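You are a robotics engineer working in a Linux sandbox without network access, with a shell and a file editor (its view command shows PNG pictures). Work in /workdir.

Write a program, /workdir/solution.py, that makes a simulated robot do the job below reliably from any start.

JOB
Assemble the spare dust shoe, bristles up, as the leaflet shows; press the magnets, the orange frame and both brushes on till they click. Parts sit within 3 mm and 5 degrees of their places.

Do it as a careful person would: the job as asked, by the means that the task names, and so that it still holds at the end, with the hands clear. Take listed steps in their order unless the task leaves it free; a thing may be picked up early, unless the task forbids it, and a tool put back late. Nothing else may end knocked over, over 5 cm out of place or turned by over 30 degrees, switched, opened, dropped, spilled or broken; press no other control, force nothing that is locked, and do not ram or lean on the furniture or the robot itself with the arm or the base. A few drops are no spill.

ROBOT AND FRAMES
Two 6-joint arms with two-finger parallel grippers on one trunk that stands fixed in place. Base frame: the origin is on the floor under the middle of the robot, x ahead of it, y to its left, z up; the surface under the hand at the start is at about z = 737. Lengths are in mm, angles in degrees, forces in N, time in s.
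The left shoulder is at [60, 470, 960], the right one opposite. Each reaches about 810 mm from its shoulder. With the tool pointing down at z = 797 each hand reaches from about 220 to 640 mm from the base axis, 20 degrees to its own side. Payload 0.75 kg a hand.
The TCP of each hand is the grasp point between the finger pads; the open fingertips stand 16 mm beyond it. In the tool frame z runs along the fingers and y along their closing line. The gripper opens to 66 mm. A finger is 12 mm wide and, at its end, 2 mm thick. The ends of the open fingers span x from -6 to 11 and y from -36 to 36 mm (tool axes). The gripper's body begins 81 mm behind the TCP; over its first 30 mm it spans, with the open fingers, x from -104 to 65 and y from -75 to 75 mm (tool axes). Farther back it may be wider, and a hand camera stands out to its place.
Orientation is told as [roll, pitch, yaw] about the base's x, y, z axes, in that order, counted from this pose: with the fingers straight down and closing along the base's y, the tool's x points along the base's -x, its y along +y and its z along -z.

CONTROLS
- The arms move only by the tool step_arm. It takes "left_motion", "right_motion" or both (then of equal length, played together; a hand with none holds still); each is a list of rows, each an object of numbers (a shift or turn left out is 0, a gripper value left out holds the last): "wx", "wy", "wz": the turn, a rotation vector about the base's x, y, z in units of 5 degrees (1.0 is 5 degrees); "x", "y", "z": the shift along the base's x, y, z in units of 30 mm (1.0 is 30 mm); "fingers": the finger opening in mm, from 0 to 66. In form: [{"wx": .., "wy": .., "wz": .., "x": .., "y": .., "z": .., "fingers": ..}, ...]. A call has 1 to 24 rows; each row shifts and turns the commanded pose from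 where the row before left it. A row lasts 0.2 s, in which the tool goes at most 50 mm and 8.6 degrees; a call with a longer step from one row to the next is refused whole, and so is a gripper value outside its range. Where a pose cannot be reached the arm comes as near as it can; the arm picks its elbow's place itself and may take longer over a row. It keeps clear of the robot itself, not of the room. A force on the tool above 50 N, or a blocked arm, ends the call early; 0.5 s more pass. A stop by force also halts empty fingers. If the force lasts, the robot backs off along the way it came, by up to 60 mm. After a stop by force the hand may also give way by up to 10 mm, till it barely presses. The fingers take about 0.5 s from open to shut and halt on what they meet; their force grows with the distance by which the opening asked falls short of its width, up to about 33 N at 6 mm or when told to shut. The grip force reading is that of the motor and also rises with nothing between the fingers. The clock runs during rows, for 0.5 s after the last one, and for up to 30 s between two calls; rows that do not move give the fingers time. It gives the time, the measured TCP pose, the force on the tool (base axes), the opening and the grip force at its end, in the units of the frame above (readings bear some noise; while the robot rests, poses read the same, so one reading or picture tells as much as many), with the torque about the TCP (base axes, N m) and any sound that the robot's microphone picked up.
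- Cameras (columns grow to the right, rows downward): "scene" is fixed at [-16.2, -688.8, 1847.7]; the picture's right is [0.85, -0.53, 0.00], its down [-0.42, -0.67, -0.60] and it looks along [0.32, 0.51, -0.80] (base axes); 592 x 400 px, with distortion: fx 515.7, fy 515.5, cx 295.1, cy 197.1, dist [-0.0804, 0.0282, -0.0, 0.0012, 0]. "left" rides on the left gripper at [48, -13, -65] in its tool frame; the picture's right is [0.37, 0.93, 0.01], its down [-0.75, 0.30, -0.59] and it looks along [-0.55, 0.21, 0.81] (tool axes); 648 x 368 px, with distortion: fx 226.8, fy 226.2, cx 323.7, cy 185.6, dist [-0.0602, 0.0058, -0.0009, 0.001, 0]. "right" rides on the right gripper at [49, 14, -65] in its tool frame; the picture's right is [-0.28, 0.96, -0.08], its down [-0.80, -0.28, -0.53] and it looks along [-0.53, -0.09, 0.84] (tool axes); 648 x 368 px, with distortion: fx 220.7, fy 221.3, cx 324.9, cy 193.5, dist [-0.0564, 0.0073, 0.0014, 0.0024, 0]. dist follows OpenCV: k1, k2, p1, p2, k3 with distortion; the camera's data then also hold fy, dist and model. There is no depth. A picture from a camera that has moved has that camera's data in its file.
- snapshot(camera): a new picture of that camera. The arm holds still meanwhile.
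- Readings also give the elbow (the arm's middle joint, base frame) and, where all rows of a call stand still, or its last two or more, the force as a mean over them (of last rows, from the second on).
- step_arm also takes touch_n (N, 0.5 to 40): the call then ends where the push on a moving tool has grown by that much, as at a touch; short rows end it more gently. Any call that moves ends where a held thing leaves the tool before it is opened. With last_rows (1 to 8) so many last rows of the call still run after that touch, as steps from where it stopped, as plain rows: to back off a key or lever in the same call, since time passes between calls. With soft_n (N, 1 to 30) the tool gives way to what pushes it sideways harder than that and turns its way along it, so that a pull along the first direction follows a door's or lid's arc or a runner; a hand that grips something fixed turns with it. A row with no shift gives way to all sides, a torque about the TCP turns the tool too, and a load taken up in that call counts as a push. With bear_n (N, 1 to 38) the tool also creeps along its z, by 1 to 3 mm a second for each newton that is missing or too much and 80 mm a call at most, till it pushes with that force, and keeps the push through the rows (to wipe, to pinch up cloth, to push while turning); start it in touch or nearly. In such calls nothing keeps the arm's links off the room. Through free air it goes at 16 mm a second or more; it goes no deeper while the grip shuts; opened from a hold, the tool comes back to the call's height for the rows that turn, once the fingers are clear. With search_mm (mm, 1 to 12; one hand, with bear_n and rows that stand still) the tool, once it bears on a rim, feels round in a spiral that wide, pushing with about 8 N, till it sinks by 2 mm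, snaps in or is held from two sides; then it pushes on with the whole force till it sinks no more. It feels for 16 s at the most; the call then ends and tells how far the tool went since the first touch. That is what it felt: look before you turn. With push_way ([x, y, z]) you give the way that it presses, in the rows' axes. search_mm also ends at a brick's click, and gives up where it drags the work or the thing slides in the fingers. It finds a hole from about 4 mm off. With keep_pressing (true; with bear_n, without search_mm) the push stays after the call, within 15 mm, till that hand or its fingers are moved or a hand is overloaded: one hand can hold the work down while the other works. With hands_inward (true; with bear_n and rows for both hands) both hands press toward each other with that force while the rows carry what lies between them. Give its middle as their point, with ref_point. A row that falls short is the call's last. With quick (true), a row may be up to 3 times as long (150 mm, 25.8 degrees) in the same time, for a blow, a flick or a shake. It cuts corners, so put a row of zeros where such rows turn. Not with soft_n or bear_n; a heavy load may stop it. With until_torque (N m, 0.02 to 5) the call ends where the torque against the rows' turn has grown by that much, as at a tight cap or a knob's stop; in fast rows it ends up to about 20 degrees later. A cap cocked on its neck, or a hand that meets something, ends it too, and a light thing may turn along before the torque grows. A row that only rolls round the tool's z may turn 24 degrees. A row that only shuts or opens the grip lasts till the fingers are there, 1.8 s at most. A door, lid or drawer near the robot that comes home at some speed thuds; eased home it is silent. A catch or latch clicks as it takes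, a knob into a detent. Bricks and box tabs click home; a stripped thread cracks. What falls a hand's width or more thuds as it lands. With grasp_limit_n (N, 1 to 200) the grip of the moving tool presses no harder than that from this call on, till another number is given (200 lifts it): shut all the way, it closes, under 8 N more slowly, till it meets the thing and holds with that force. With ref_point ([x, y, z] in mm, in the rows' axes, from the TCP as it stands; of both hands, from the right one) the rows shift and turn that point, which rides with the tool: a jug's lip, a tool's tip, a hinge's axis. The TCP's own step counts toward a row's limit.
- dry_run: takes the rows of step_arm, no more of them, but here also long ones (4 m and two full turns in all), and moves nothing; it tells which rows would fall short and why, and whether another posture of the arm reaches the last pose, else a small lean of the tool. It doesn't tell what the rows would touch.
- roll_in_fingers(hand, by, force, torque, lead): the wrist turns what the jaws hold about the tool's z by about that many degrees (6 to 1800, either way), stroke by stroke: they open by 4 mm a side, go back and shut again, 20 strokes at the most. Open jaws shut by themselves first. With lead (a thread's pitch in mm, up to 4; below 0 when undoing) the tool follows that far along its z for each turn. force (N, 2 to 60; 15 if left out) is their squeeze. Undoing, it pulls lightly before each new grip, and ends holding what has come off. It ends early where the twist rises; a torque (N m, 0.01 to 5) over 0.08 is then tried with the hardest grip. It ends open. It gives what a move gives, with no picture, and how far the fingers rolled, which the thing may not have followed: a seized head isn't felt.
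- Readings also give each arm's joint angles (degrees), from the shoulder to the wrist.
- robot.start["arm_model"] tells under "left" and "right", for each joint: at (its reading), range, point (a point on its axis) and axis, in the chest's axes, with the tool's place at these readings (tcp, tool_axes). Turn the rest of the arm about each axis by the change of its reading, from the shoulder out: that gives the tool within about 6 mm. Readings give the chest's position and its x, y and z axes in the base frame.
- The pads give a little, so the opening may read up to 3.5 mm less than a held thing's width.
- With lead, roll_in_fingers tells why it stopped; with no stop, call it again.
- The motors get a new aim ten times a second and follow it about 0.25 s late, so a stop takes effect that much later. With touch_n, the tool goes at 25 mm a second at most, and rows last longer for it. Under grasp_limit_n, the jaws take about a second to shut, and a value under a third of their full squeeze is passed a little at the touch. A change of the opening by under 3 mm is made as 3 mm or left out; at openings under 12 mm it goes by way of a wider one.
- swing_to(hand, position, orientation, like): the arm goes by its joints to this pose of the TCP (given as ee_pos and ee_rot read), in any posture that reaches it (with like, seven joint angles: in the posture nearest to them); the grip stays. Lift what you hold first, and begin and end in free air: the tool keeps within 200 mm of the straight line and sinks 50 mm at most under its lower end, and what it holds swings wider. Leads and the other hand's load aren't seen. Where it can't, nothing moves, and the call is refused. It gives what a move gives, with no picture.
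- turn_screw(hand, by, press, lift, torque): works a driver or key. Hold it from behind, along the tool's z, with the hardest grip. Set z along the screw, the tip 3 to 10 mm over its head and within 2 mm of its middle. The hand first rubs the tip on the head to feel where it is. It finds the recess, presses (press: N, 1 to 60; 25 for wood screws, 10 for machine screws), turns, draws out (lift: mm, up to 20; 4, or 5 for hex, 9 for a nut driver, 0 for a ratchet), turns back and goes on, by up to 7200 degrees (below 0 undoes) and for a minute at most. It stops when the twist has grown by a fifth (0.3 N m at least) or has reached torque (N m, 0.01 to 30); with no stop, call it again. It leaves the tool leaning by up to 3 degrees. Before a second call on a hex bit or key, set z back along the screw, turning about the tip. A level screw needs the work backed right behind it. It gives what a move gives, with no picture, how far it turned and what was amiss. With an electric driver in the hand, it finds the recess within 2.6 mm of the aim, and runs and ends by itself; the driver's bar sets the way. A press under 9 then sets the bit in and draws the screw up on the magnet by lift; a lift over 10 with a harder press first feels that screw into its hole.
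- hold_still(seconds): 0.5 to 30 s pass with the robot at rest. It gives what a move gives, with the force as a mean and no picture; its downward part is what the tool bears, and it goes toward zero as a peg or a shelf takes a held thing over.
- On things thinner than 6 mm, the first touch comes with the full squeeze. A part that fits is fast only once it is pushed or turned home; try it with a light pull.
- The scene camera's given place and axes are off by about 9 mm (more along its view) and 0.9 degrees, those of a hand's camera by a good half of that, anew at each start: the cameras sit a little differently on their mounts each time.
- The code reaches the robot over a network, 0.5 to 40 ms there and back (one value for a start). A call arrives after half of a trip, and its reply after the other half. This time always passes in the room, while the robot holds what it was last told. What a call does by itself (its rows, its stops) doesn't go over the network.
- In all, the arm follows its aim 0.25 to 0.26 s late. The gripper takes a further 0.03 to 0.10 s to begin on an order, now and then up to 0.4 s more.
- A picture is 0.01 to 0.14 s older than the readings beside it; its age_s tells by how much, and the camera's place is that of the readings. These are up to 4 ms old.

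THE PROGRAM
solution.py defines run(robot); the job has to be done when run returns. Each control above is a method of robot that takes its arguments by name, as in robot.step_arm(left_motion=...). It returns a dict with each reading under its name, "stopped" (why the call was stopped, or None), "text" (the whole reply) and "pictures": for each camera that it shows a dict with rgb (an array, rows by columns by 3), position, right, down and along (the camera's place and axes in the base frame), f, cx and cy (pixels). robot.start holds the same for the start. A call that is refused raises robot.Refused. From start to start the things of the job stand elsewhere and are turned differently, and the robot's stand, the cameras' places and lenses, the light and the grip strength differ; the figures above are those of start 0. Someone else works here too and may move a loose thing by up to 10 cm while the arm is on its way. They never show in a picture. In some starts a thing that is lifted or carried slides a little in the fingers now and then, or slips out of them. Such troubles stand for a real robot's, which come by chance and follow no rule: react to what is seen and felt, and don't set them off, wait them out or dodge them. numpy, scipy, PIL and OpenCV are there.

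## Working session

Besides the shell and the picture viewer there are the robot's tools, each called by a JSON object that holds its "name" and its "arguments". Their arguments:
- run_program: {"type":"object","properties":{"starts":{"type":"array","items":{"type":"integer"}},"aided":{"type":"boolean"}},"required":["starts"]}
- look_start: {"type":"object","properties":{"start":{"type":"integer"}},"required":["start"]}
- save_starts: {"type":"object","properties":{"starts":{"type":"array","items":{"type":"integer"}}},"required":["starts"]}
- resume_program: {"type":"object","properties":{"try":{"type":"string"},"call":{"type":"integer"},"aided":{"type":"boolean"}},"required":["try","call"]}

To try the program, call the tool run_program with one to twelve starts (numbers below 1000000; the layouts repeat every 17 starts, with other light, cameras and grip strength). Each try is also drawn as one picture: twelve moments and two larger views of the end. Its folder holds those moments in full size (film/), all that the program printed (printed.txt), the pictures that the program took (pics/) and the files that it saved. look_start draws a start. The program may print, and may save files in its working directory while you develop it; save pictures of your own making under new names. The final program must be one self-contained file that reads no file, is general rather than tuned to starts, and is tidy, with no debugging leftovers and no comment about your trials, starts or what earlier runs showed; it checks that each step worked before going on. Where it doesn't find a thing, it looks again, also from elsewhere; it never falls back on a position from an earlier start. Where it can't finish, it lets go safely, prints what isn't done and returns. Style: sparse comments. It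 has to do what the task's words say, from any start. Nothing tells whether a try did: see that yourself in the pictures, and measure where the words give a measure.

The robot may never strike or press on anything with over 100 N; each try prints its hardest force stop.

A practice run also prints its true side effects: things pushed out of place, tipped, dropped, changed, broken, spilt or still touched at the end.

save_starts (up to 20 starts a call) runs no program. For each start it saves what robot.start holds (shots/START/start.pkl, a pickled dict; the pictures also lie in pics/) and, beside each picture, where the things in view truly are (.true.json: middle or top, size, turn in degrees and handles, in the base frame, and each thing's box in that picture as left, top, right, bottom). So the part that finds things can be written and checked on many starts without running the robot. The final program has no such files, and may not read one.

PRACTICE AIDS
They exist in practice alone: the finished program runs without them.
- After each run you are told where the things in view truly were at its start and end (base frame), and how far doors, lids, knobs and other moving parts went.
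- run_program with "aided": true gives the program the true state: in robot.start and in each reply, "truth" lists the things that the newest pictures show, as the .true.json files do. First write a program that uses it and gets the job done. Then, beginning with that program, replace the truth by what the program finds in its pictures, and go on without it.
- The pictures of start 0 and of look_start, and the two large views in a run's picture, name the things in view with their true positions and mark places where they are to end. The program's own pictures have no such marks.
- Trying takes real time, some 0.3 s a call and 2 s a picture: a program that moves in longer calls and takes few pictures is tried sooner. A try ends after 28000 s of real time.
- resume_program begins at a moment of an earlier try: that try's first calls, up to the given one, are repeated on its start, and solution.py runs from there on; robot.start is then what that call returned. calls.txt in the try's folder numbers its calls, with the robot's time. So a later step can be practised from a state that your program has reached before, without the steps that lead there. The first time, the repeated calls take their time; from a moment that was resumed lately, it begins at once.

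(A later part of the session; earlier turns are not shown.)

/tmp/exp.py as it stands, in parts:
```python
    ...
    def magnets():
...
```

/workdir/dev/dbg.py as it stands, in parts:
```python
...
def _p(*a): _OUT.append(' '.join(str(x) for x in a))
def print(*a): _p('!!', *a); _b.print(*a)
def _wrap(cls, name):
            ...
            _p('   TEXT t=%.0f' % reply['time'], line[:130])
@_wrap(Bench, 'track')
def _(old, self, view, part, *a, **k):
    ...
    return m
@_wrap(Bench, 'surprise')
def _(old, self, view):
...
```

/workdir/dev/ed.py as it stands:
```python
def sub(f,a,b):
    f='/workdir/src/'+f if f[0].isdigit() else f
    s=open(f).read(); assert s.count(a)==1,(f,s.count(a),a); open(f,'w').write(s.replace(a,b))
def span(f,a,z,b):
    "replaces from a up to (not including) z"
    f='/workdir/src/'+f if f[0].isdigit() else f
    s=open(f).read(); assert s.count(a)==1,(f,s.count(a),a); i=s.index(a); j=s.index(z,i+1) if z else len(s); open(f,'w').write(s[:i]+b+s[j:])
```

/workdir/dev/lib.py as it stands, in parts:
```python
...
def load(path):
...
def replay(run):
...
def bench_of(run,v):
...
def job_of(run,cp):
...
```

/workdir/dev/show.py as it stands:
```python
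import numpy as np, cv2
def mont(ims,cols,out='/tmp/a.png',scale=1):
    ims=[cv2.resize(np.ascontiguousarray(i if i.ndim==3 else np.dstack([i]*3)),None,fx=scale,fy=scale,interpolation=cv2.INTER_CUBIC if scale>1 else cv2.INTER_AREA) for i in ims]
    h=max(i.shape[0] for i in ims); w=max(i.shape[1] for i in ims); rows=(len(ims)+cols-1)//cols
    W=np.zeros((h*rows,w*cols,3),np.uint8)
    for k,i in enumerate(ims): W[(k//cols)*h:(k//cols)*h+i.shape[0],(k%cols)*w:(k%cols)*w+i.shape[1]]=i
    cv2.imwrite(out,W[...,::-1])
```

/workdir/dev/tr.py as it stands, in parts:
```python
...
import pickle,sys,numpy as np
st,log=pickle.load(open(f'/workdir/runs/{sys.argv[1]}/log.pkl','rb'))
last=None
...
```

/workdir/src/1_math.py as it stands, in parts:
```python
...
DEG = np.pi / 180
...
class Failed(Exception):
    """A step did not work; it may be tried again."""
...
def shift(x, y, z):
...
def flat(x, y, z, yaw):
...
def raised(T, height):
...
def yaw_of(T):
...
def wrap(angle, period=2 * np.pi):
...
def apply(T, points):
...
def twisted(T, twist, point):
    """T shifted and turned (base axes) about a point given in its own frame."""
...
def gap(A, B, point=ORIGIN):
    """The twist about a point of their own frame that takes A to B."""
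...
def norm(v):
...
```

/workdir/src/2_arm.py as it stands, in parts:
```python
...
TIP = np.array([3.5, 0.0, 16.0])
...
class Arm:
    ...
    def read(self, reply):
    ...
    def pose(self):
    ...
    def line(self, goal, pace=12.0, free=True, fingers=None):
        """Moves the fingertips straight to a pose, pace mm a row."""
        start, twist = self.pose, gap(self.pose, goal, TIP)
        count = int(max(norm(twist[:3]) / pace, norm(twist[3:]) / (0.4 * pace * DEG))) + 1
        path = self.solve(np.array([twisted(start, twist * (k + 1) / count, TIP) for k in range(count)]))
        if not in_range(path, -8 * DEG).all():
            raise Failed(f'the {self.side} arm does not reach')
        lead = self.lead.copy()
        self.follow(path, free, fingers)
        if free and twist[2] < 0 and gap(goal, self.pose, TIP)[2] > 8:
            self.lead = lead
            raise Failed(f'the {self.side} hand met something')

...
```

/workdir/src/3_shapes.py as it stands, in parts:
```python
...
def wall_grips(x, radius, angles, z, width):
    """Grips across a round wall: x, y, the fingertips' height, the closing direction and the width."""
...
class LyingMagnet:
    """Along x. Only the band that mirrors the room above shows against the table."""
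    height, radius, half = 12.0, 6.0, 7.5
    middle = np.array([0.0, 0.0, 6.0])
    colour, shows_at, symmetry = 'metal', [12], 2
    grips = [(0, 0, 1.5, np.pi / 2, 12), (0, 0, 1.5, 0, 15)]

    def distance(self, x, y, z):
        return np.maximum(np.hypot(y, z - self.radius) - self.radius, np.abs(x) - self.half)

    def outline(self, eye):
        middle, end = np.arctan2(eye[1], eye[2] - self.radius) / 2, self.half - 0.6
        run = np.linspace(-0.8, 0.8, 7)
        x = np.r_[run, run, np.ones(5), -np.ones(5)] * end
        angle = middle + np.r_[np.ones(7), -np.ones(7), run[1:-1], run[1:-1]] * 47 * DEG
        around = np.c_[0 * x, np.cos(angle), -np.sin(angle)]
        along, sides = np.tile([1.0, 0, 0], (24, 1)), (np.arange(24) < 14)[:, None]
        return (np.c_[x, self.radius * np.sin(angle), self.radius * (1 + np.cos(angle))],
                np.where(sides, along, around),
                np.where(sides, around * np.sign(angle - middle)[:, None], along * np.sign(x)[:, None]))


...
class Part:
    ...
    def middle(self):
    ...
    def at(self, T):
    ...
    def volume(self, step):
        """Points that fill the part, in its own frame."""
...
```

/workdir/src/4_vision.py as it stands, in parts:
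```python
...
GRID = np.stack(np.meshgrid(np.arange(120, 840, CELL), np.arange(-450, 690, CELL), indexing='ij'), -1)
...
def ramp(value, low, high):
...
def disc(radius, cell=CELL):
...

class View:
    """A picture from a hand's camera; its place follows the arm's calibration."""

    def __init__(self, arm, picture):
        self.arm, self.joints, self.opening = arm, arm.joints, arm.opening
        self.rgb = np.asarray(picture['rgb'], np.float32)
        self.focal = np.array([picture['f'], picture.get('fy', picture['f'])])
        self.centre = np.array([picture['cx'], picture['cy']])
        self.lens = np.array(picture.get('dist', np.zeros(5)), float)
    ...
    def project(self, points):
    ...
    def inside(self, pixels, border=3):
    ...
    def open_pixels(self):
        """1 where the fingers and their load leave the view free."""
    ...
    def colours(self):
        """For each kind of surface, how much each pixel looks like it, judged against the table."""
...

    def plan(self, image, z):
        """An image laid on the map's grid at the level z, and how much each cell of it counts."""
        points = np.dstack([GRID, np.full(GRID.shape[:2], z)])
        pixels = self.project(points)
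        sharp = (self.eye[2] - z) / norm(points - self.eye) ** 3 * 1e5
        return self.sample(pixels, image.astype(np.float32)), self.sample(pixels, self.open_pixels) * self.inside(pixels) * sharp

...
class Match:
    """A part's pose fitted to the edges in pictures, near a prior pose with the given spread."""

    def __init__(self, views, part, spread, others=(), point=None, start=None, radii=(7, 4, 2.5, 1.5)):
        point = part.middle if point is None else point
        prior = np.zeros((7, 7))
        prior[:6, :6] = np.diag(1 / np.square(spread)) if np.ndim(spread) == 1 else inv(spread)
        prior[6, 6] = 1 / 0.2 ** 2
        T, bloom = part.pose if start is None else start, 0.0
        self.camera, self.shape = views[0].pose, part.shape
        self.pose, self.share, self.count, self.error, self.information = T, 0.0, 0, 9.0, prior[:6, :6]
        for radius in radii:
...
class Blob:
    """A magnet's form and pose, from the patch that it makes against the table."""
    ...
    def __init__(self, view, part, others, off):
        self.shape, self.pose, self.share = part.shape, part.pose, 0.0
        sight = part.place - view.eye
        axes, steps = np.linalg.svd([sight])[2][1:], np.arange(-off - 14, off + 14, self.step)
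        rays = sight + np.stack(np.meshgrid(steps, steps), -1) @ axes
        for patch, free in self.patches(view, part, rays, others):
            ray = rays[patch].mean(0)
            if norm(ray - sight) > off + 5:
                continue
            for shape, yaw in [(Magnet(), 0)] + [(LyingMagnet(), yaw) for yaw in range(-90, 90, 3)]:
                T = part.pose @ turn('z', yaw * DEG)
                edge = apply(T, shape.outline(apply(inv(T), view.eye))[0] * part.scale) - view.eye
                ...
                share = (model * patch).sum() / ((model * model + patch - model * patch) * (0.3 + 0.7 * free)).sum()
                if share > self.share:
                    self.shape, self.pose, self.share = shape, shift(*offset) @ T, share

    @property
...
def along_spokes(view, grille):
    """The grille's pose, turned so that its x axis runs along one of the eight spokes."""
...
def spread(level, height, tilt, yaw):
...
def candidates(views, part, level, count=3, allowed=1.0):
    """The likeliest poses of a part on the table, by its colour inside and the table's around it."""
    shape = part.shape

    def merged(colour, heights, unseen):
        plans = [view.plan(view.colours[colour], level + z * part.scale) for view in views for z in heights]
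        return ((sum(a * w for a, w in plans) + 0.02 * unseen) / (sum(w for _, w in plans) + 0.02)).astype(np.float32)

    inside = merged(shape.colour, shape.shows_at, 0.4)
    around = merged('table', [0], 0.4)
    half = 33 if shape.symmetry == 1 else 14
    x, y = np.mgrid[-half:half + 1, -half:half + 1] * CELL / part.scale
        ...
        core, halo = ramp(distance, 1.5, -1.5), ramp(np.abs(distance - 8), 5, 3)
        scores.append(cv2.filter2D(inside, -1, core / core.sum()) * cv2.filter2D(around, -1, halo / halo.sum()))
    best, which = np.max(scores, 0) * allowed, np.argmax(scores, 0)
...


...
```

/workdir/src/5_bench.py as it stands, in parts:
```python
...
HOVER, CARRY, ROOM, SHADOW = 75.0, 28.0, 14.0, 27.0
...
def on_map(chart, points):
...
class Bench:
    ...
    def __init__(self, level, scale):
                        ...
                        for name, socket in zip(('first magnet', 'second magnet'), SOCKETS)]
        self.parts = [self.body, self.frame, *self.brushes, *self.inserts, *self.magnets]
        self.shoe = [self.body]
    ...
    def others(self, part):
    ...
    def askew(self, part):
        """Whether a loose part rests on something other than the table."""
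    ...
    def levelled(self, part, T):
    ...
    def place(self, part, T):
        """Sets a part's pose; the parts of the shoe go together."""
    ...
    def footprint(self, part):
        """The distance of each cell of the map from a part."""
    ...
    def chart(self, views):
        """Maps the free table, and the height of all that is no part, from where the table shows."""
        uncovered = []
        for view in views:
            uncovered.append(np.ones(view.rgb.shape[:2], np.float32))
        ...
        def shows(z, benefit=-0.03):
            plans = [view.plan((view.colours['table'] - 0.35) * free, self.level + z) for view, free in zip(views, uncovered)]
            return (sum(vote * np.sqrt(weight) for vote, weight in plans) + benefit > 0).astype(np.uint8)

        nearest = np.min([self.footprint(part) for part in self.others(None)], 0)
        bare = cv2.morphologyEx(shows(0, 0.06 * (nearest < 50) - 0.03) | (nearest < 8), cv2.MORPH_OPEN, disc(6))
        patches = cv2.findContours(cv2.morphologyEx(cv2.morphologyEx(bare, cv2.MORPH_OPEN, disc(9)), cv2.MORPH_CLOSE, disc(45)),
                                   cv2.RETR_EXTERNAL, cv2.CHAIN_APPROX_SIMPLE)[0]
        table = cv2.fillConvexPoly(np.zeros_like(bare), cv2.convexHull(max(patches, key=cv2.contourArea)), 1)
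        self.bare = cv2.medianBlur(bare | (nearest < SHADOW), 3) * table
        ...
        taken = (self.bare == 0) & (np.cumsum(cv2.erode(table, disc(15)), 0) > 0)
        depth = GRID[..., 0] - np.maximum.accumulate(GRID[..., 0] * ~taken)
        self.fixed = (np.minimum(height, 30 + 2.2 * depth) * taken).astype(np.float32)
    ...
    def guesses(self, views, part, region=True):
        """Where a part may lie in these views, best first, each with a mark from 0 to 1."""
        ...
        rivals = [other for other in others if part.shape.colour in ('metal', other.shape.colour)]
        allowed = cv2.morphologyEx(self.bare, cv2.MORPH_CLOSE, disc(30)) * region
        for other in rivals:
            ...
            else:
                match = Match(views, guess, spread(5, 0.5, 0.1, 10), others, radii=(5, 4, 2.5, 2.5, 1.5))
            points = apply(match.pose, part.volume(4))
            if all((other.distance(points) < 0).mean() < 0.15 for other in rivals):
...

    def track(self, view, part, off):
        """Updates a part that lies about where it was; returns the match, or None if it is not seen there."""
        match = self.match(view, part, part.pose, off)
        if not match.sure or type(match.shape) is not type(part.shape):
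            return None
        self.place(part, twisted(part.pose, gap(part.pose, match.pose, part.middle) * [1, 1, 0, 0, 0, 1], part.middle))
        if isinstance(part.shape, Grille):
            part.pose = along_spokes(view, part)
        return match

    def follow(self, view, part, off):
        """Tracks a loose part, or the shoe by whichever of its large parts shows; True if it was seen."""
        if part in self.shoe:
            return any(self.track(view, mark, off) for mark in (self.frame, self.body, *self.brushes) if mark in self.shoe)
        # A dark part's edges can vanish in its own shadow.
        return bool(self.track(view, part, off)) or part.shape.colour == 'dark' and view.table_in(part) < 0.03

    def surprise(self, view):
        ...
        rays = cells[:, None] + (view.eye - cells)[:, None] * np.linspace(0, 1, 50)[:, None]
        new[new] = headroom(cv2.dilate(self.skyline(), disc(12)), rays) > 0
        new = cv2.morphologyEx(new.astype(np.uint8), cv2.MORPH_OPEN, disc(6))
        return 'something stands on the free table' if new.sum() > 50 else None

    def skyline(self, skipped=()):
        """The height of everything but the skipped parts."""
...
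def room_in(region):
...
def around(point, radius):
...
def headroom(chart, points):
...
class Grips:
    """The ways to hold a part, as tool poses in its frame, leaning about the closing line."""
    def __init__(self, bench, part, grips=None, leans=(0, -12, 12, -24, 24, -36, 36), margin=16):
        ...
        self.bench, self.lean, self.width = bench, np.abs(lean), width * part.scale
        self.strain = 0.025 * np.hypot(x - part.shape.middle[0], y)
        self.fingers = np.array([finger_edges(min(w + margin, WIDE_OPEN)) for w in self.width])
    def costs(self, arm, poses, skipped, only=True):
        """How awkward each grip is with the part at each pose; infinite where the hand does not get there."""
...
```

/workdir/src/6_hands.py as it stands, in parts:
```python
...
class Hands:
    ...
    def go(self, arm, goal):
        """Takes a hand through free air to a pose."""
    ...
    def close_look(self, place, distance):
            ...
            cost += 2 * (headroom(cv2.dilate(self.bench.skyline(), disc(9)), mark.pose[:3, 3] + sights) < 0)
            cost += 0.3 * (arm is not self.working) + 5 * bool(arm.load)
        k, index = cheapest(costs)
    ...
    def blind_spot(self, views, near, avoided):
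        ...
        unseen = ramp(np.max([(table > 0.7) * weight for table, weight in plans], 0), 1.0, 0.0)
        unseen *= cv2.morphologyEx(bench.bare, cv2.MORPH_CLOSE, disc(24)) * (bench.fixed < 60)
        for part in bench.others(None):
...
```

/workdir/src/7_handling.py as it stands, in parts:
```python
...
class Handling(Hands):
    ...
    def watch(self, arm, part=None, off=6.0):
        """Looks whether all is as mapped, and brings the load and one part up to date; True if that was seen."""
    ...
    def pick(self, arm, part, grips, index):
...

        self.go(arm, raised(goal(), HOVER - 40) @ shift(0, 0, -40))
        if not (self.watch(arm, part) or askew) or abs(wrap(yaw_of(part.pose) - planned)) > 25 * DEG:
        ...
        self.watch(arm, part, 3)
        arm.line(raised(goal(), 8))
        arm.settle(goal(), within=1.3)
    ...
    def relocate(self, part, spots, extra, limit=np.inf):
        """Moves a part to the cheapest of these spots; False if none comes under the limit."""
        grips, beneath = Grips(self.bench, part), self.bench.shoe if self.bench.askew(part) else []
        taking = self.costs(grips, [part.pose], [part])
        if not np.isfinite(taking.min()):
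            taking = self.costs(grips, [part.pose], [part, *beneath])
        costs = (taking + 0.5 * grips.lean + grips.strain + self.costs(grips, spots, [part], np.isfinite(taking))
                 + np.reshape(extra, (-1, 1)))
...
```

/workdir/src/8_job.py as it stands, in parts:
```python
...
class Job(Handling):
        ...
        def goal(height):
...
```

View /tmp/a.png

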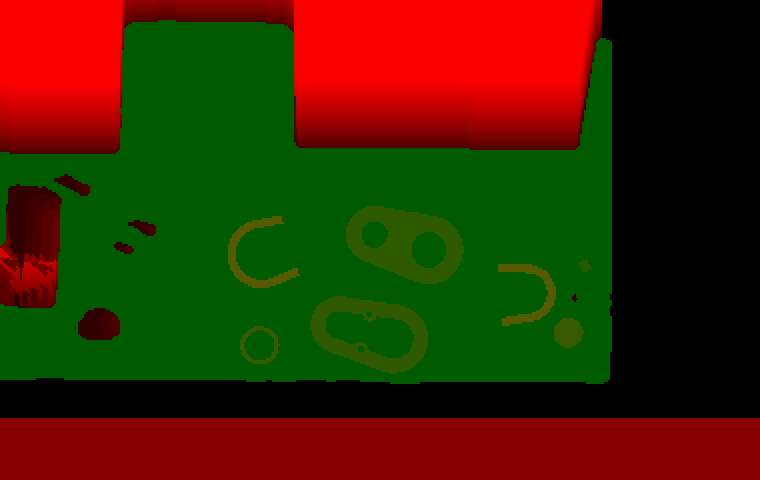

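```bash
cd /workdir/dev && python3 - <<'E'
from ed import *
sub('4_vision.py',"    def plan(self, image, z):",'''    def without(self, parts):
        """This view with what these parts cover left out."""
        view = copy(self)
        view.colours, view.open_pixels = self.colours, self.open_pixels.copy()
        for part in parts:
            pixels = self.project(apply(part.pose, part.volume(3)))
            mask = np.ones(self.rgb.shape[:2], np.uint8)
            mask[tuple(np.rint(pixels[self.inside(pixels, 0)]).astype(int).T[::-1])] = 0
            view.open_pixels *= cv2.erode(mask, disc(2 + 4 * self.focal[0] / norm(part.place - self.eye), 1))
        return view

    def shows(self, point):
        pixel = self.project(point)
        return self.inside(pixel) and self.open_pixels[int(pixel[1]), int(pixel[0])] > 0.5

    def plan(self, image, z):''')
span('5_bench.py',"        uncovered = []\n","            return (sum(vote",'''        views = [view.without(self.others(None)) for view in views]

        def shows(z, benefit=-0.03):
            plans = [view.plan(view.colours['table'] - 0.35, self.level + z) for view in views]
''')
sub('5_bench.py',"""        depth = GRID[..., 0] - np.max""","""        taken &= table + opened(taken, 45) > 0
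        depth = GRID[..., 0] - np.max""")
span('5_bench.py',"        bare = cv2.morphologyEx(shows(0","        table = cv2.fill",'''        bare = opened(shows(0, 0.06 * (nearest < 50) - 0.03) | (nearest < 8), 6)
        patches = cv2.findContours(closed(opened(bare, 9), 45), cv2.RETR_EXTERNAL, cv2.CHAIN_APPROX_SIMPLE)[0]
''')
sub('5_bench.py',"""        new = cv2.morphologyEx(new.astype(np.uint8), cv2.MORPH_OPEN, disc(6))
        return 'something stands on the free table' if new.sum() > 50 else None""","""        return 'something stands on the free table' if opened(new, 6).sum() > 50 else None""")
sub('5_bench.py',"new[new] = headroom(cv2.dilate(self.skyline(), disc(12)), rays) > 0","new[new] = headroom(cv2.dilate(self.skyline(), disc(21)), rays) > 0")
sub('4_vision.py',"class View:",'''def opened(region, radius):
    return cv2.morphologyEx(np.uint8(region), cv2.MORPH_OPEN, disc(radius))


def closed(region, radius):
    return cv2.morphologyEx(np.uint8(region), cv2.MORPH_CLOSE, disc(radius))


class View:''')
span('5_bench.py',"        allowed = cv2.morphologyEx(self.bare","            else:\n                match = Match(views",'''        allowed = closed(self.bare, 30) * region
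        for other in rivals:
            allowed = allowed * (self.footprint(other) > 3)
        if part.is_magnet:
            allowed = allowed * (room_in(opened(self.fixed > 0, 15) == 0) > 10)
        clear = [view.without(others) for view in views] if part.is_magnet else views
        for score, T in candidates(clear, part, self.levelled(part, np.eye(4))[2, 3], 6 + 14 * part.is_magnet, allowed):
            guess = part.at(T)
            if part.is_magnet:
                near = np.argsort([norm(view.eye - guess.place) + 999 * (not view.shows(guess.place)) for view in clear])
                match = max((Blob(views[k], guess, others, 6) for k in near[:3]), key=lambda blob: blob.share)
''')
sub('6_hands.py',"cv2.morphologyEx(bench.bare, cv2.MORPH_CLOSE, disc(24))","closed(bench.bare, 24)")
sub('6_hands.py',"""            cost += 0.3 * (arm is not self.working)""","""            cost += ramp(on_map(room_in(closed(self.bench.bare, 30)), place - 0.3 * sights[:, -1]), 30, 0)
            cost += 0.3 * (arm is not self.working)""")
sub('2_arm.py',"gap(goal, self.pose, TIP)[2] > 8:","gap(goal, self.pose, TIP)[2] > 12:")
sub('3_shapes.py',"grips = [(0, 0, 1.5, np.pi / 2, 12), (0, 0, 1.5, 0, 15)]","grips = wall_grips(0, 0, (90, 78, 102, 66, 114), 1.5, 12) + wall_grips(0, 0, (0, -16, 16), 1.5, 15)")
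sub('5_bench.py',"self.strain = 0.025 * np.hypot(x - part.shape.middle[0], y)","self.strain = 0.025 * np.hypot(x - part.shape.middle[0], y) + 2 * np.abs(np.sin(2 * across)) * (part.shape.symmetry == 2)")
sub('7_handling.py',"""        grips, beneath = Grips(self.bench, part), self.bench.shoe if self.bench.askew(part) else []
""","""        grips = Grips(self.bench, part, leans=range(-54, 55, 9)) if part.is_magnet else Grips(self.bench, part)
        beneath = self.bench.shoe if self.bench.askew(part) else []
""")
sub('7_handling.py',"taking + 0.5 * grips.lean","taking + 1.5 * grips.lean")
E
cat > y.py <<'E'
import lib
from lib import *
import os,time
for d in sorted(glob.glob('/workdir/runs/02[25]_start*')):
    run=os.path.basename(d); vs=replay(run); log=pickle.load(open(d+'/log.pkl','rb'))[1]; b=bench_of(run,vs[20])
    true={tuple(x['centre'][:2]) for l in log[:14] for x in l['truth'] or [] if 'magnet' in x['name']}
    b.magnets[0].pose=b.magnets[1].pose=None; b.chart(vs[:14]); t=time.time()
    print(run,true,[(round(float(m),2),T[:2,3].round().tolist()) for m,T in b.guesses(vs[:20],b.magnets[0])][:3],'%.1f'%(time.time()-t))
for run,idx in (('025_start15',(21,32,47,48)),('025_start9',(57,65))):
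    vs=replay(run)
    for i in idx:
        v=vs[i]; b=bench_of(run,v); p=b.magnets[run[-1]=='5']; T=flat(*((276,92) if run[-1]=='5' else (507,309)),b.level,0)
        lib.Magnet=LyingMagnet; m2=Blob(v,p.at(T),b.others(p),6); lib.Magnet=lib.LyingMagnet=Magnet; m3=Blob(v,p.at(T),b.others(p),6); lib.LyingMagnet=LyingMagnet
        print(run,i,'lying %.2f'%m2.share,m2.pose[:2,3].round(1),round(yaw_of(m2.pose)/DEG),'upright %.2f'%m3.share)
E
python3 y.py; sed -n '/INSERT second/,/CHECKPOINT collar/p' ../runs/025_start8/out.txt | cut -c1-100;  python3 tr.py 025_start8 50 58
```

```text
022_start12 {(473.0, 202.0), (331.0, -162.0)} [(0.68, [478.0, 199.0]), (0.64, [335.0, -164.0]), (0.0, [591.0, 489.0])] 1.4
022_start4 {(377.0, -80.0), (377.0, -17.0)} [(0.69, [370.0, -80.0]), (0.66, [370.0, -17.0]), (0.0, [267.0, 540.0])] 1.4
022_start6 {(350.0, -36.0), (467.0, -34.0)} [(0.57, [465.0, -25.0]), (0.56, [349.0, -29.0]), (0.0, [708.0, 507.0])] 1.3
022_start7 {(264.0, -7.0), (291.0, -102.0)} [(0.59, [291.0, -101.0]), (0.51, [265.0, -3.0]), (0.0, [336.0, 528.0])] 1.4
025_start13 {(584.0, -116.0), (441.0, -88.0)} [(0.67, [436.0, -89.0]), (0.62, [578.0, -116.0]), (0.43, [594.0, 426.0])] 1.4
025_start14 {(533.0, -12.0), (272.0, -72.0)} [(0.61, [272.0, -71.0]), (0.56, [531.0, -12.0]), (0.0, [558.0, 546.0])] 1.4
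025_start15 {(277.0, 92.0), (577.0, 70.0)} [(0.67, [574.0, 67.0]), (0.52, [278.0, 87.0]), (0.0, [795.0, 393.0])] 1.3
025_start16 {(600.0, -150.0), (460.0, -216.0)} [(0.68, [604.0, -149.0]), (0.67, [464.0, -216.0]), (0.32, [811.0, -145.0])] 1.4
025_start7 {(264.0, -7.0), (291.0, -102.0)} [(0.59, [291.0, -101.0]), (0.51, [265.0, -4.0]), (0.28, [312.0, 555.0])] 1.4
025_start8 {(389.0, -189.0), (447.0, -139.0)} [(0.64, [390.0, -190.0]), (0.6, [448.0, -139.0]), (0.0, [786.0, 363.0])] 1.4
025_start9 {(440.0, -190.0), (391.0, -172.0)} [(0.67, [439.0, -188.0]), (0.0, [348.0, 498.0]), (0.0, [603.0, 507.0])] 1.2
025_start15 21 lying 0.88 [274.3  90.5] 3 upright 0.64
025_start15 32 lying 0.85 [277.8  90.6] 0 upright 0.86
025_start15 47 lying 0.67 [278.6  90.2] -78 upright 0.79
025_start15 48 lying 0.47 [279.9  91.6] 57 upright 0.53
025_start9 57 lying 0.87 [508.8 310.2] -81 upright 0.85
025_start9 65 lying 0.70 [509.2 309.3] 69 upright 0.88
INSERT second magnet call 248
   track #50 body  [ 0.42 -0.16  0.27] share 0.83 n 106
   track #51 body  [ 0.02 -0.01  0.02] share 0.79 n 92
   settle x1 [-0.19  0.34 -0.43 -0.17  0.21  0.23]
   peck [ 0.5   1.07 -1.32  0.03 -0.25 -0.01] F 11
   peck [ 0.23  0.97 -1.32  0.22 -0.19 -0.05] F 11
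   peck [-2.4  -1.03 -0.15  0.34  0.13  0.19] F 15
   peck [ 0.08 -2.29 -0.17 -0.07 -0.13 -0.12] F 14
   track #52 body  [-0.34 -0.11 -0.21] share 0.71 n 82
   settle x1 [-0.1  -0.53 -0.18 -0.11  0.07 -0.09]
   peck [ 0.16 -0.26 -0.7   0.03 -0.23  0.22] F 14
   peck [-1.28  0.43 -0.63  0.   -0.17  0.27] F 14
   peck [-0.66 -0.49 -0.75  0.12  0.07  0.34] F 14
   peck [ 1.41 -0.18 -0.7   0.13 -0.08 -0.29] F 12
   track #53 body  [-0.2   0.13  0.28] share 0.74 n 84
   settle x2 [ 0.31 -0.52 -0.83  0.   -0.17 -0.32]
   peck [ 0.85  1.35 -5.4  -0.05  0.16  0.09] F 4
   TEXT t=526 heard: snap
   bear 8 [ 0.52  1.7  -9.66  0.07  0.07  0.15] F 10 open 10.3
CHECKPOINT collar 278 
50 [434.0, 262.0, 752.0] -116.0 magn [7, 28] z[10, 25] t180 | magn [8, -30] z[47, 62] t1
51 [434.0, 262.0, 752.0] -116.0 magn [7, 28] z[10, 25] t180 | magn [7, -26] z[32, 46] t0
53 [434.0, 262.0, 752.0] -116.0 magn [7, 28] z[10, 25] t180 | magn [9, -28] z[31, 47] t1
```

```bash
cd /workdir/dev && python3 - <<'E'
from ed import *
sub('4_vision.py',"        self.shape, self.pose, self.share = part.shape, part.pose, 0.0\n","        self.shape, self.pose, self.share, self.whole = part.shape, part.pose, 0.0, True\n")
sub('4_vision.py',"""                if share > self.share:
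                    self.shape, self.pose, self.share = shape, shift(*offset) @ T, share
""","""                share -= 0.05 * (type(shape) is not type(part.shape))
                if share > self.share:
                    self.shape, self.pose, self.share = shape, shift(*offset) @ T, share
                    self.whole = cv2.dilate(np.uint8(patch), disc(1, 1))[~free].sum() * self.step < 5
""")
E
cat > y.py <<'E'
from lib import *
import os,re
run='025_start9'; vs=replay(run); b=bench_of(run,vs[21]); part=b.magnets[1]; b.chart(vs[:14]); P=np.array([392,-170.,b.level])
print(on_map(closed(b.bare,30),P),on_map(room_in(opened(b.fixed>0,15)==0),P))
for v in vs[:21]:
    c=v.without(b.others(part)); a,w=c.plan(v.colours['metal'],b.level+12); print(v.index,'%.2f %.2f'%(on_map(a,P),on_map(w,P)),'%.2f'%Blob(v,part.at(flat(*P,0)),b.others(part),6).share,end=' | ')
print([(round(float(m),2),T[:2,3].round().astype(int).tolist()) for m,T in candidates([v.without(b.others(part)) for v in vs[:21]],part,b.level,2,around(P,15))])
for d in sorted(glob.glob('/workdir/runs/025_start*')):
    run=os.path.basename(d); vs=replay(run); o=[]
    for i,n in re.findall(r'track #(\d+) (\w+) magnet',open(d+'/out.txt').read()):
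        v=vs[int(i)]; b=bench_of(run,v); p=b.magnets[n=='second']; m=Blob(v,p,b.others(p),6); o.append('%s:%.2f%s'%(i,m.share,'' if m.whole else 'CUT'))
    print(run,*o)
E
python3 y.py
```

```text
1 183.0
0 0.00 0.00 0.00 | 1 0.00 0.00 0.00 | 2 0.00 0.00 0.00 | 3 0.98 0.67 0.84 | 4 1.00 1.11 0.90 | 5 0.00 0.00 0.00 | 6 0.00 0.00 0.00 | 7 0.71 0.00 0.00 | 8 0.79 0.85 0.81 | 9 0.00 0.00 0.00 | 10 0.00 0.00 0.00 | 11 0.42 0.00 0.00 | 12 0.00 0.00 0.00 | 13 1.00 0.00 0.00 | 14 0.00 0.00 0.00 | 15 0.00 0.00 0.00 | 16 1.00 0.00 0.00 | 17 1.00 2.75 0.92 | 18 0.00 0.00 0.00 | 19 1.00 2.77 0.90 | 20 1.00 4.71 0.94 | [(0.57, [390, -171])]
025_start13 26:0.94 27:0.92 29:0.93 30:0.90 35:0.70 36:0.91 38:0.90 39:0.85 41:0.86 42:0.93
025_start14 41:0.90 42:0.83 44:0.88 45:0.94 52:0.91 53:0.91 55:0.87 56:0.88
025_start15 37:0.88 38:0.88 40:0.94 41:0.95 43:0.90 44:0.92 47:0.80CUT 48:0.52CUT 67:0.00 68:0.00 70:0.87 78:0.93 79:0.89 81:0.93 82:0.94 84:0.94 85:0.90
025_start16 30:0.93 31:0.92 33:0.00 103:0.93 104:0.94 106:0.93 107:0.90 109:0.88 110:0.87
025_start7 26:0.92 27:0.91 29:0.93 30:0.93 32:0.82 33:0.92 36:0.93 37:0.91 39:0.93 40:0.83 42:0.70 43:0.83
025_start8 30:0.93 31:0.94 33:0.93 34:0.91 36:0.85 37:0.86 42:0.94 43:0.91 45:0.90 46:0.90 48:0.93 49:0.92
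025_start9 51:0.95 52:0.92 54:0.89 55:0.92 57:0.85 66:0.94 67:0.90 70:0.92 71:0.92 73:0.89 74:0.89 76:0.82 77:0.83
```

```bash
cd /workdir/dev && python3 - <<'E'
from ed import *
sub('4_vision.py',"    around = merged('table', [0], 0.4)\n","    outside = merged('table', shape.shows_at if part.is_magnet else [0])\n")
sub('4_vision.py',"cv2.filter2D(around,","cv2.filter2D(outside,")
sub('4_vision.py',"merged(shape.colour, shape.shows_at, 0.4)","merged(shape.colour, shape.shows_at)")
sub('4_vision.py',"def merged(colour, heights, unseen):","def merged(colour, heights):")
sub('4_vision.py',"+ 0.02 * unseen)","+ 0.008)")
sub('4_vision.py','''near a prior pose with the given spread."""
''','''near a prior pose with the given spread."""
    whole = True
''')
span('5_bench.py',"    def track(self","    def follow(",'''    def track(self, view, part, off):
        """Updates a part that lies about where it was; False if it is not seen there."""
        match = self.match(view, part, part.pose, off)
        if not match.whole:
            return True
        if not match.sure or type(match.shape) is not type(part.shape):
            return False
        self.place(part, twisted(part.pose, gap(part.pose, match.pose, part.middle) * [1, 1, 0, 0, 0, 1], part.middle))
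        if isinstance(part.shape, Grille):
            part.pose = along_spokes(view, part)
        return True

''')
sub('5_bench.py',"return bool(self.track(view, part, off)) or","return self.track(view, part, off) or")
span('7_handling.py',"        self.go(arm, raised(goal(), HOVER - 40)","        arm.line(raised(goal(), 8))",'''        def check(off, needed):
            if not self.watch(arm, part, off) and needed or abs(wrap(yaw_of(part.pose) - planned)) > 25 * DEG:
                bench.place(part, None)
                raise Failed(f'the {part.name} is not where it was')

        self.go(arm, raised(goal(), HOVER - 40) @ shift(0, 0, -40))
        check(6, not askew)
        arm.line(raised(goal(), part.shape.height + 10 - apply(grip, TIP)[2]), fingers=width + 16)
        check(3, part.is_magnet and not askew)
''')
span('/workdir/dev/dbg.py',"@_wrap(Bench, 'track')","@_wrap(Bench, 'surprise')",'''@_wrap(Bench, 'match')
def _(old, self, *a):
    _M[:] = [old(self, *a)]; return _M[0]
_M = []
@_wrap(Bench, 'track')
def _(old, self, view, part, *a, **k):
    before = part.pose; r = old(self, view, part, *a, **k); m = _M[0]
    _p('   track #%d' % view.index, part.name, type(m.shape).__name__[:5] * ('magnet' in part.name), 'LOST' if not r else (gap(before, part.pose, part.middle) / _U)[[0, 1, 5]], 'share %.2f n %d' % (m.share, getattr(m, 'count', 0)), 'CUT' * (not m.whole))
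    return r
''')
sub('8_job.py',"        self.parts = [self.body","        self.parts = [self.body") if 0 else None
E
grep -n "along_spokes" -A12 ../src/4_vision.py | tail -3; cat > y.py <<'E'
from lib import *
import os,time
for d in sorted(glob.glob('/workdir/runs/02[25]_start*'))[3:]:
    run=os.path.basename(d); vs=replay(run); log=pickle.load(open(d+'/log.pkl','rb'))[1]; b=bench_of(run,vs[20])
    b.magnets[0].pose=b.magnets[1].pose=None; b.chart(vs[:14]); t=time.time()
    print(run,[(round(float(m),2),T[:2,3].round().tolist()) for m,T in b.guesses(vs[:20],b.magnets[0])][:3],'%.1f'%(time.time()-t))
self=job_of('025_start16',461); b=self.bench; vs=replay('025_start16'); c=bench_of('025_start16',vs[22]); c.chart(vs[:22]); b.bare,b.fixed=c.bare,c.fixed
part=b.magnets[1]; g=Grips(b,part,leans=range(-54,55,9)); c=self.costs(g,[part.pose],[part]); print(np.isfinite(c).sum(),c.min())
E
python3 y.py
```

```text
287-    return grille.pose @ turn('z', np.angle((tone - tone.mean()) @ np.exp(8j * angle[shown])) / 8)
288-
289-
022_start7 [(0.6, [291.0, -101.0]), (0.47, [265.0, -3.0]), (0.1, [534.0, 519.0])] 1.5
025_start13 [(0.67, [578.0, -116.0]), (0.67, [436.0, -89.0]), (0.29, [594.0, 426.0])] 1.6
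025_start14 [(0.64, [272.0, -71.0]), (0.59, [531.0, -12.0]), (0.0, [555.0, 546.0])] 1.5
025_start15 [(0.72, [574.0, 67.0]), (0.45, [278.0, 87.0]), (0.24, [455.0, 527.0])] 1.6
025_start16 [(0.75, [604.0, -149.0]), (0.71, [464.0, -216.0]), (0.16, [428.0, 482.0])] 1.4
025_start7 [(0.6, [291.0, -101.0]), (0.47, [265.0, -4.0]), (0.19, [312.0, 555.0])] 1.7
025_start8 [(0.64, [390.0, -190.0]), (0.61, [448.0, -139.0]), (0.21, [441.0, -310.0])] 1.6
025_start9 [(0.7, [439.0, -188.0]), (0.49, [392.0, -170.0]), (0.26, [461.0, 487.0])] 1.4
0 inf
```

```bash
cd /workdir && ls && ls src dev && wc -l src/*.py && cat dev/build.sh && cat dev/lib.py
```

```text
dev
pics
runs
shots
solution.py
src
start0
dev:
all_truth.pkl
base0.py
bias.py
blobs.py
brief.sh
build.sh
cal1.py
cal_0.pkl
cal_10.pkl
cal_12.pkl
cal_13.pkl
cal_14.pkl
cal_15.pkl
cal_16.pkl
cal_2.pkl
cal_3.pkl
cal_5.pkl
cal_6.pkl
cal_7.pkl
dbg.py
ed.py
fitbody.py
fitfing.py
fitframe.py
fitkin.py
geo0.py
kin0.py
lib.py
mdata.pkl
mdata.py
mont.py
plotresp.py
pm.py
resid.py
see.py
show.py
state.sh
t1.py
t2.py
t3.py
t4.py
t5.py
t6.py
t7.py
t8.py
tr.py
where.py
x.py
x_1.py
x_1r.py
x_2r.py
x_3r.py
x_survey.py
y.py

src:
1_math.py
2_arm.py
3_shapes.py
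4_vision.py
5_bench.py
6_hands.py
7_handling.py
8_job.py
  102 src/1_math.py
  193 src/2_arm.py
  316 src/3_shapes.py
  383 src/4_vision.py
  257 src/5_bench.py
  208 src/6_hands.py
  191 src/7_handling.py
  294 src/8_job.py
 1944 total
#!/bin/bash
# build.sh [extra files appended after the library]
cd /workdir; cat src/[0-9]_*.py "$@" > solution.py; python3 -c "import ast;ast.parse(open('solution.py').read())"
import glob,sys,pickle,json
for _f in sorted(glob.glob('/workdir/src/[0-9]_*.py')): exec(compile(open(_f).read(),_f,'exec'))
from show import mont
np.set_printoptions(precision=2,suppress=True,linewidth=200)
class FakeRobot:
    def __init__(s,start): s.start=start
def overlay(view,parts,others=(),sc=2,crop=None,gamma=.75):
    im=cv2.resize((255*(view.rgb/255)**gamma).astype(np.uint8),None,fx=sc,fy=sc,interpolation=cv2.INTER_CUBIC)
    for p in parts:
        e=view.edges_of(p,[o for o in others if o.name!=p.name])
        if not len(e[0]): continue
        px,n=view.across(p.pose,e); off=view.seek(px,n,p.shape.tone,1.5)
        for u,o in zip((px+.5)*sc-.5,off): cv2.circle(im,tuple(np.round(u*16).astype(int)),15,(0,255,0) if abs(o)<.8 else (255,0,255),-1,cv2.LINE_AA,4)
    if crop:
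        u=((view.project(parts[0].place)+.5)*sc).clip(0,[648*sc,368*sc]).astype(int); im=np.pad(im,((crop,crop),(crop,crop),(0,0)))[u[1]:u[1]+2*crop,u[0]:u[0]+2*crop]
    return im
def load(path):
    start,log=pickle.load(open(path,'rb')); arms={h:Arm(FakeRobot(start),h) for h in('left','right')}; views=[]
    for l in log:
        a=arms[l['side']]; a.joints,a.opening=l['joints'],l['opening']; v=View(a,l['pic']); v.tag=l['tag']; views.append(v)
    return start,arms,views
S12=[0,2,3,5,6,7,10,12,13,14,15,16]
TRUTH=pickle.load(open('/workdir/dev/all_truth.pkl','rb'))
def shape_of(name,cls): return Brush(45,1) if name=='wide brush' else Brush(47,-1) if name=='narrow brush' else globals()[cls]()
def replay(run):
    path=f'/workdir/runs/{run}/log.pkl'; start,log=pickle.load(open(path,'rb')); views=[]
    start=pickle.load(open('/workdir/shots/0/start.pkl','rb'))
    for i,l in enumerate(log):
        a=Arm(FakeRobot(start),l['side']); c=[m for m in log[i:] if m['side']==l['side'] and np.any(m['cal'][0])]; c=c[0] if c else l
        a.offsets,a.mount,a.table_tone,a.shoulder=c['cal']; a.joints,a.opening=l['joints'],l['opening']
        if l['load']: a.load=Part(l['load'][0],shape_of(*l['load'][:2]),l['scale'],l['load'][2])
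        v=View(a,l['pic']); v.index=i; v.level,v.scale=c['level'],c['scale']
        v.parts={n:Part(n,shape_of(n,cl),c['scale'],T) for n,cl,T in (l['parts'] or c['parts']) if T is not None}
        if a.load: v.parts[a.load.name]=a.load.at(v.tool@a.load.pose)
        views.append(v)
    return views
def bench_of(run,v):
    l=_logs.setdefault(run,None) or pickle.load(open(f'/workdir/runs/{run}/log.pkl','rb'))[1]; _logs.clear(); _logs[run]=l; l=l[v.index]
    b=Bench(v.level,v.scale); b.bare,b.fixed=l['maps']
    for p,(n,cl,T) in zip(b.parts,l['parts']): p.shape,p.pose=shape_of(n,cl),T
    b.shoe=[p for p in b.parts if p.name in l['shoe']]
    return b
_logs={}
def job_of(run,cp):
    import base64,zlib,io
    robot=FakeRobot(pickle.load(open(f'/workdir/runs/{run}/log.pkl','rb'))[0])
    class U(pickle.Unpickler):
        def persistent_load(s,k): return robot if k=='ROBOT' else None if k=='VIEW' else globals()[k[1:]]
    return U(io.BytesIO(zlib.decompress(base64.b64decode(open(glob.glob(f'/workdir/runs/{run}/cp_{cp}_*')[0]).read())))).load()[1]
def mapim(b,sc=2,pts=()):
    m=np.dstack([np.clip(b.skyline()-b.level,0,255)**.6*9,b.bare*90,0*b.bare]).astype(np.uint8)
    for p in pts: i,j=np.rint((p[:2]-GRID[0,0])/CELL).astype(int); m[i,j]=255
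    return cv2.resize(np.ascontiguousarray(m[::-1,::-1]),None,fx=sc,fy=sc,interpolation=0)
```

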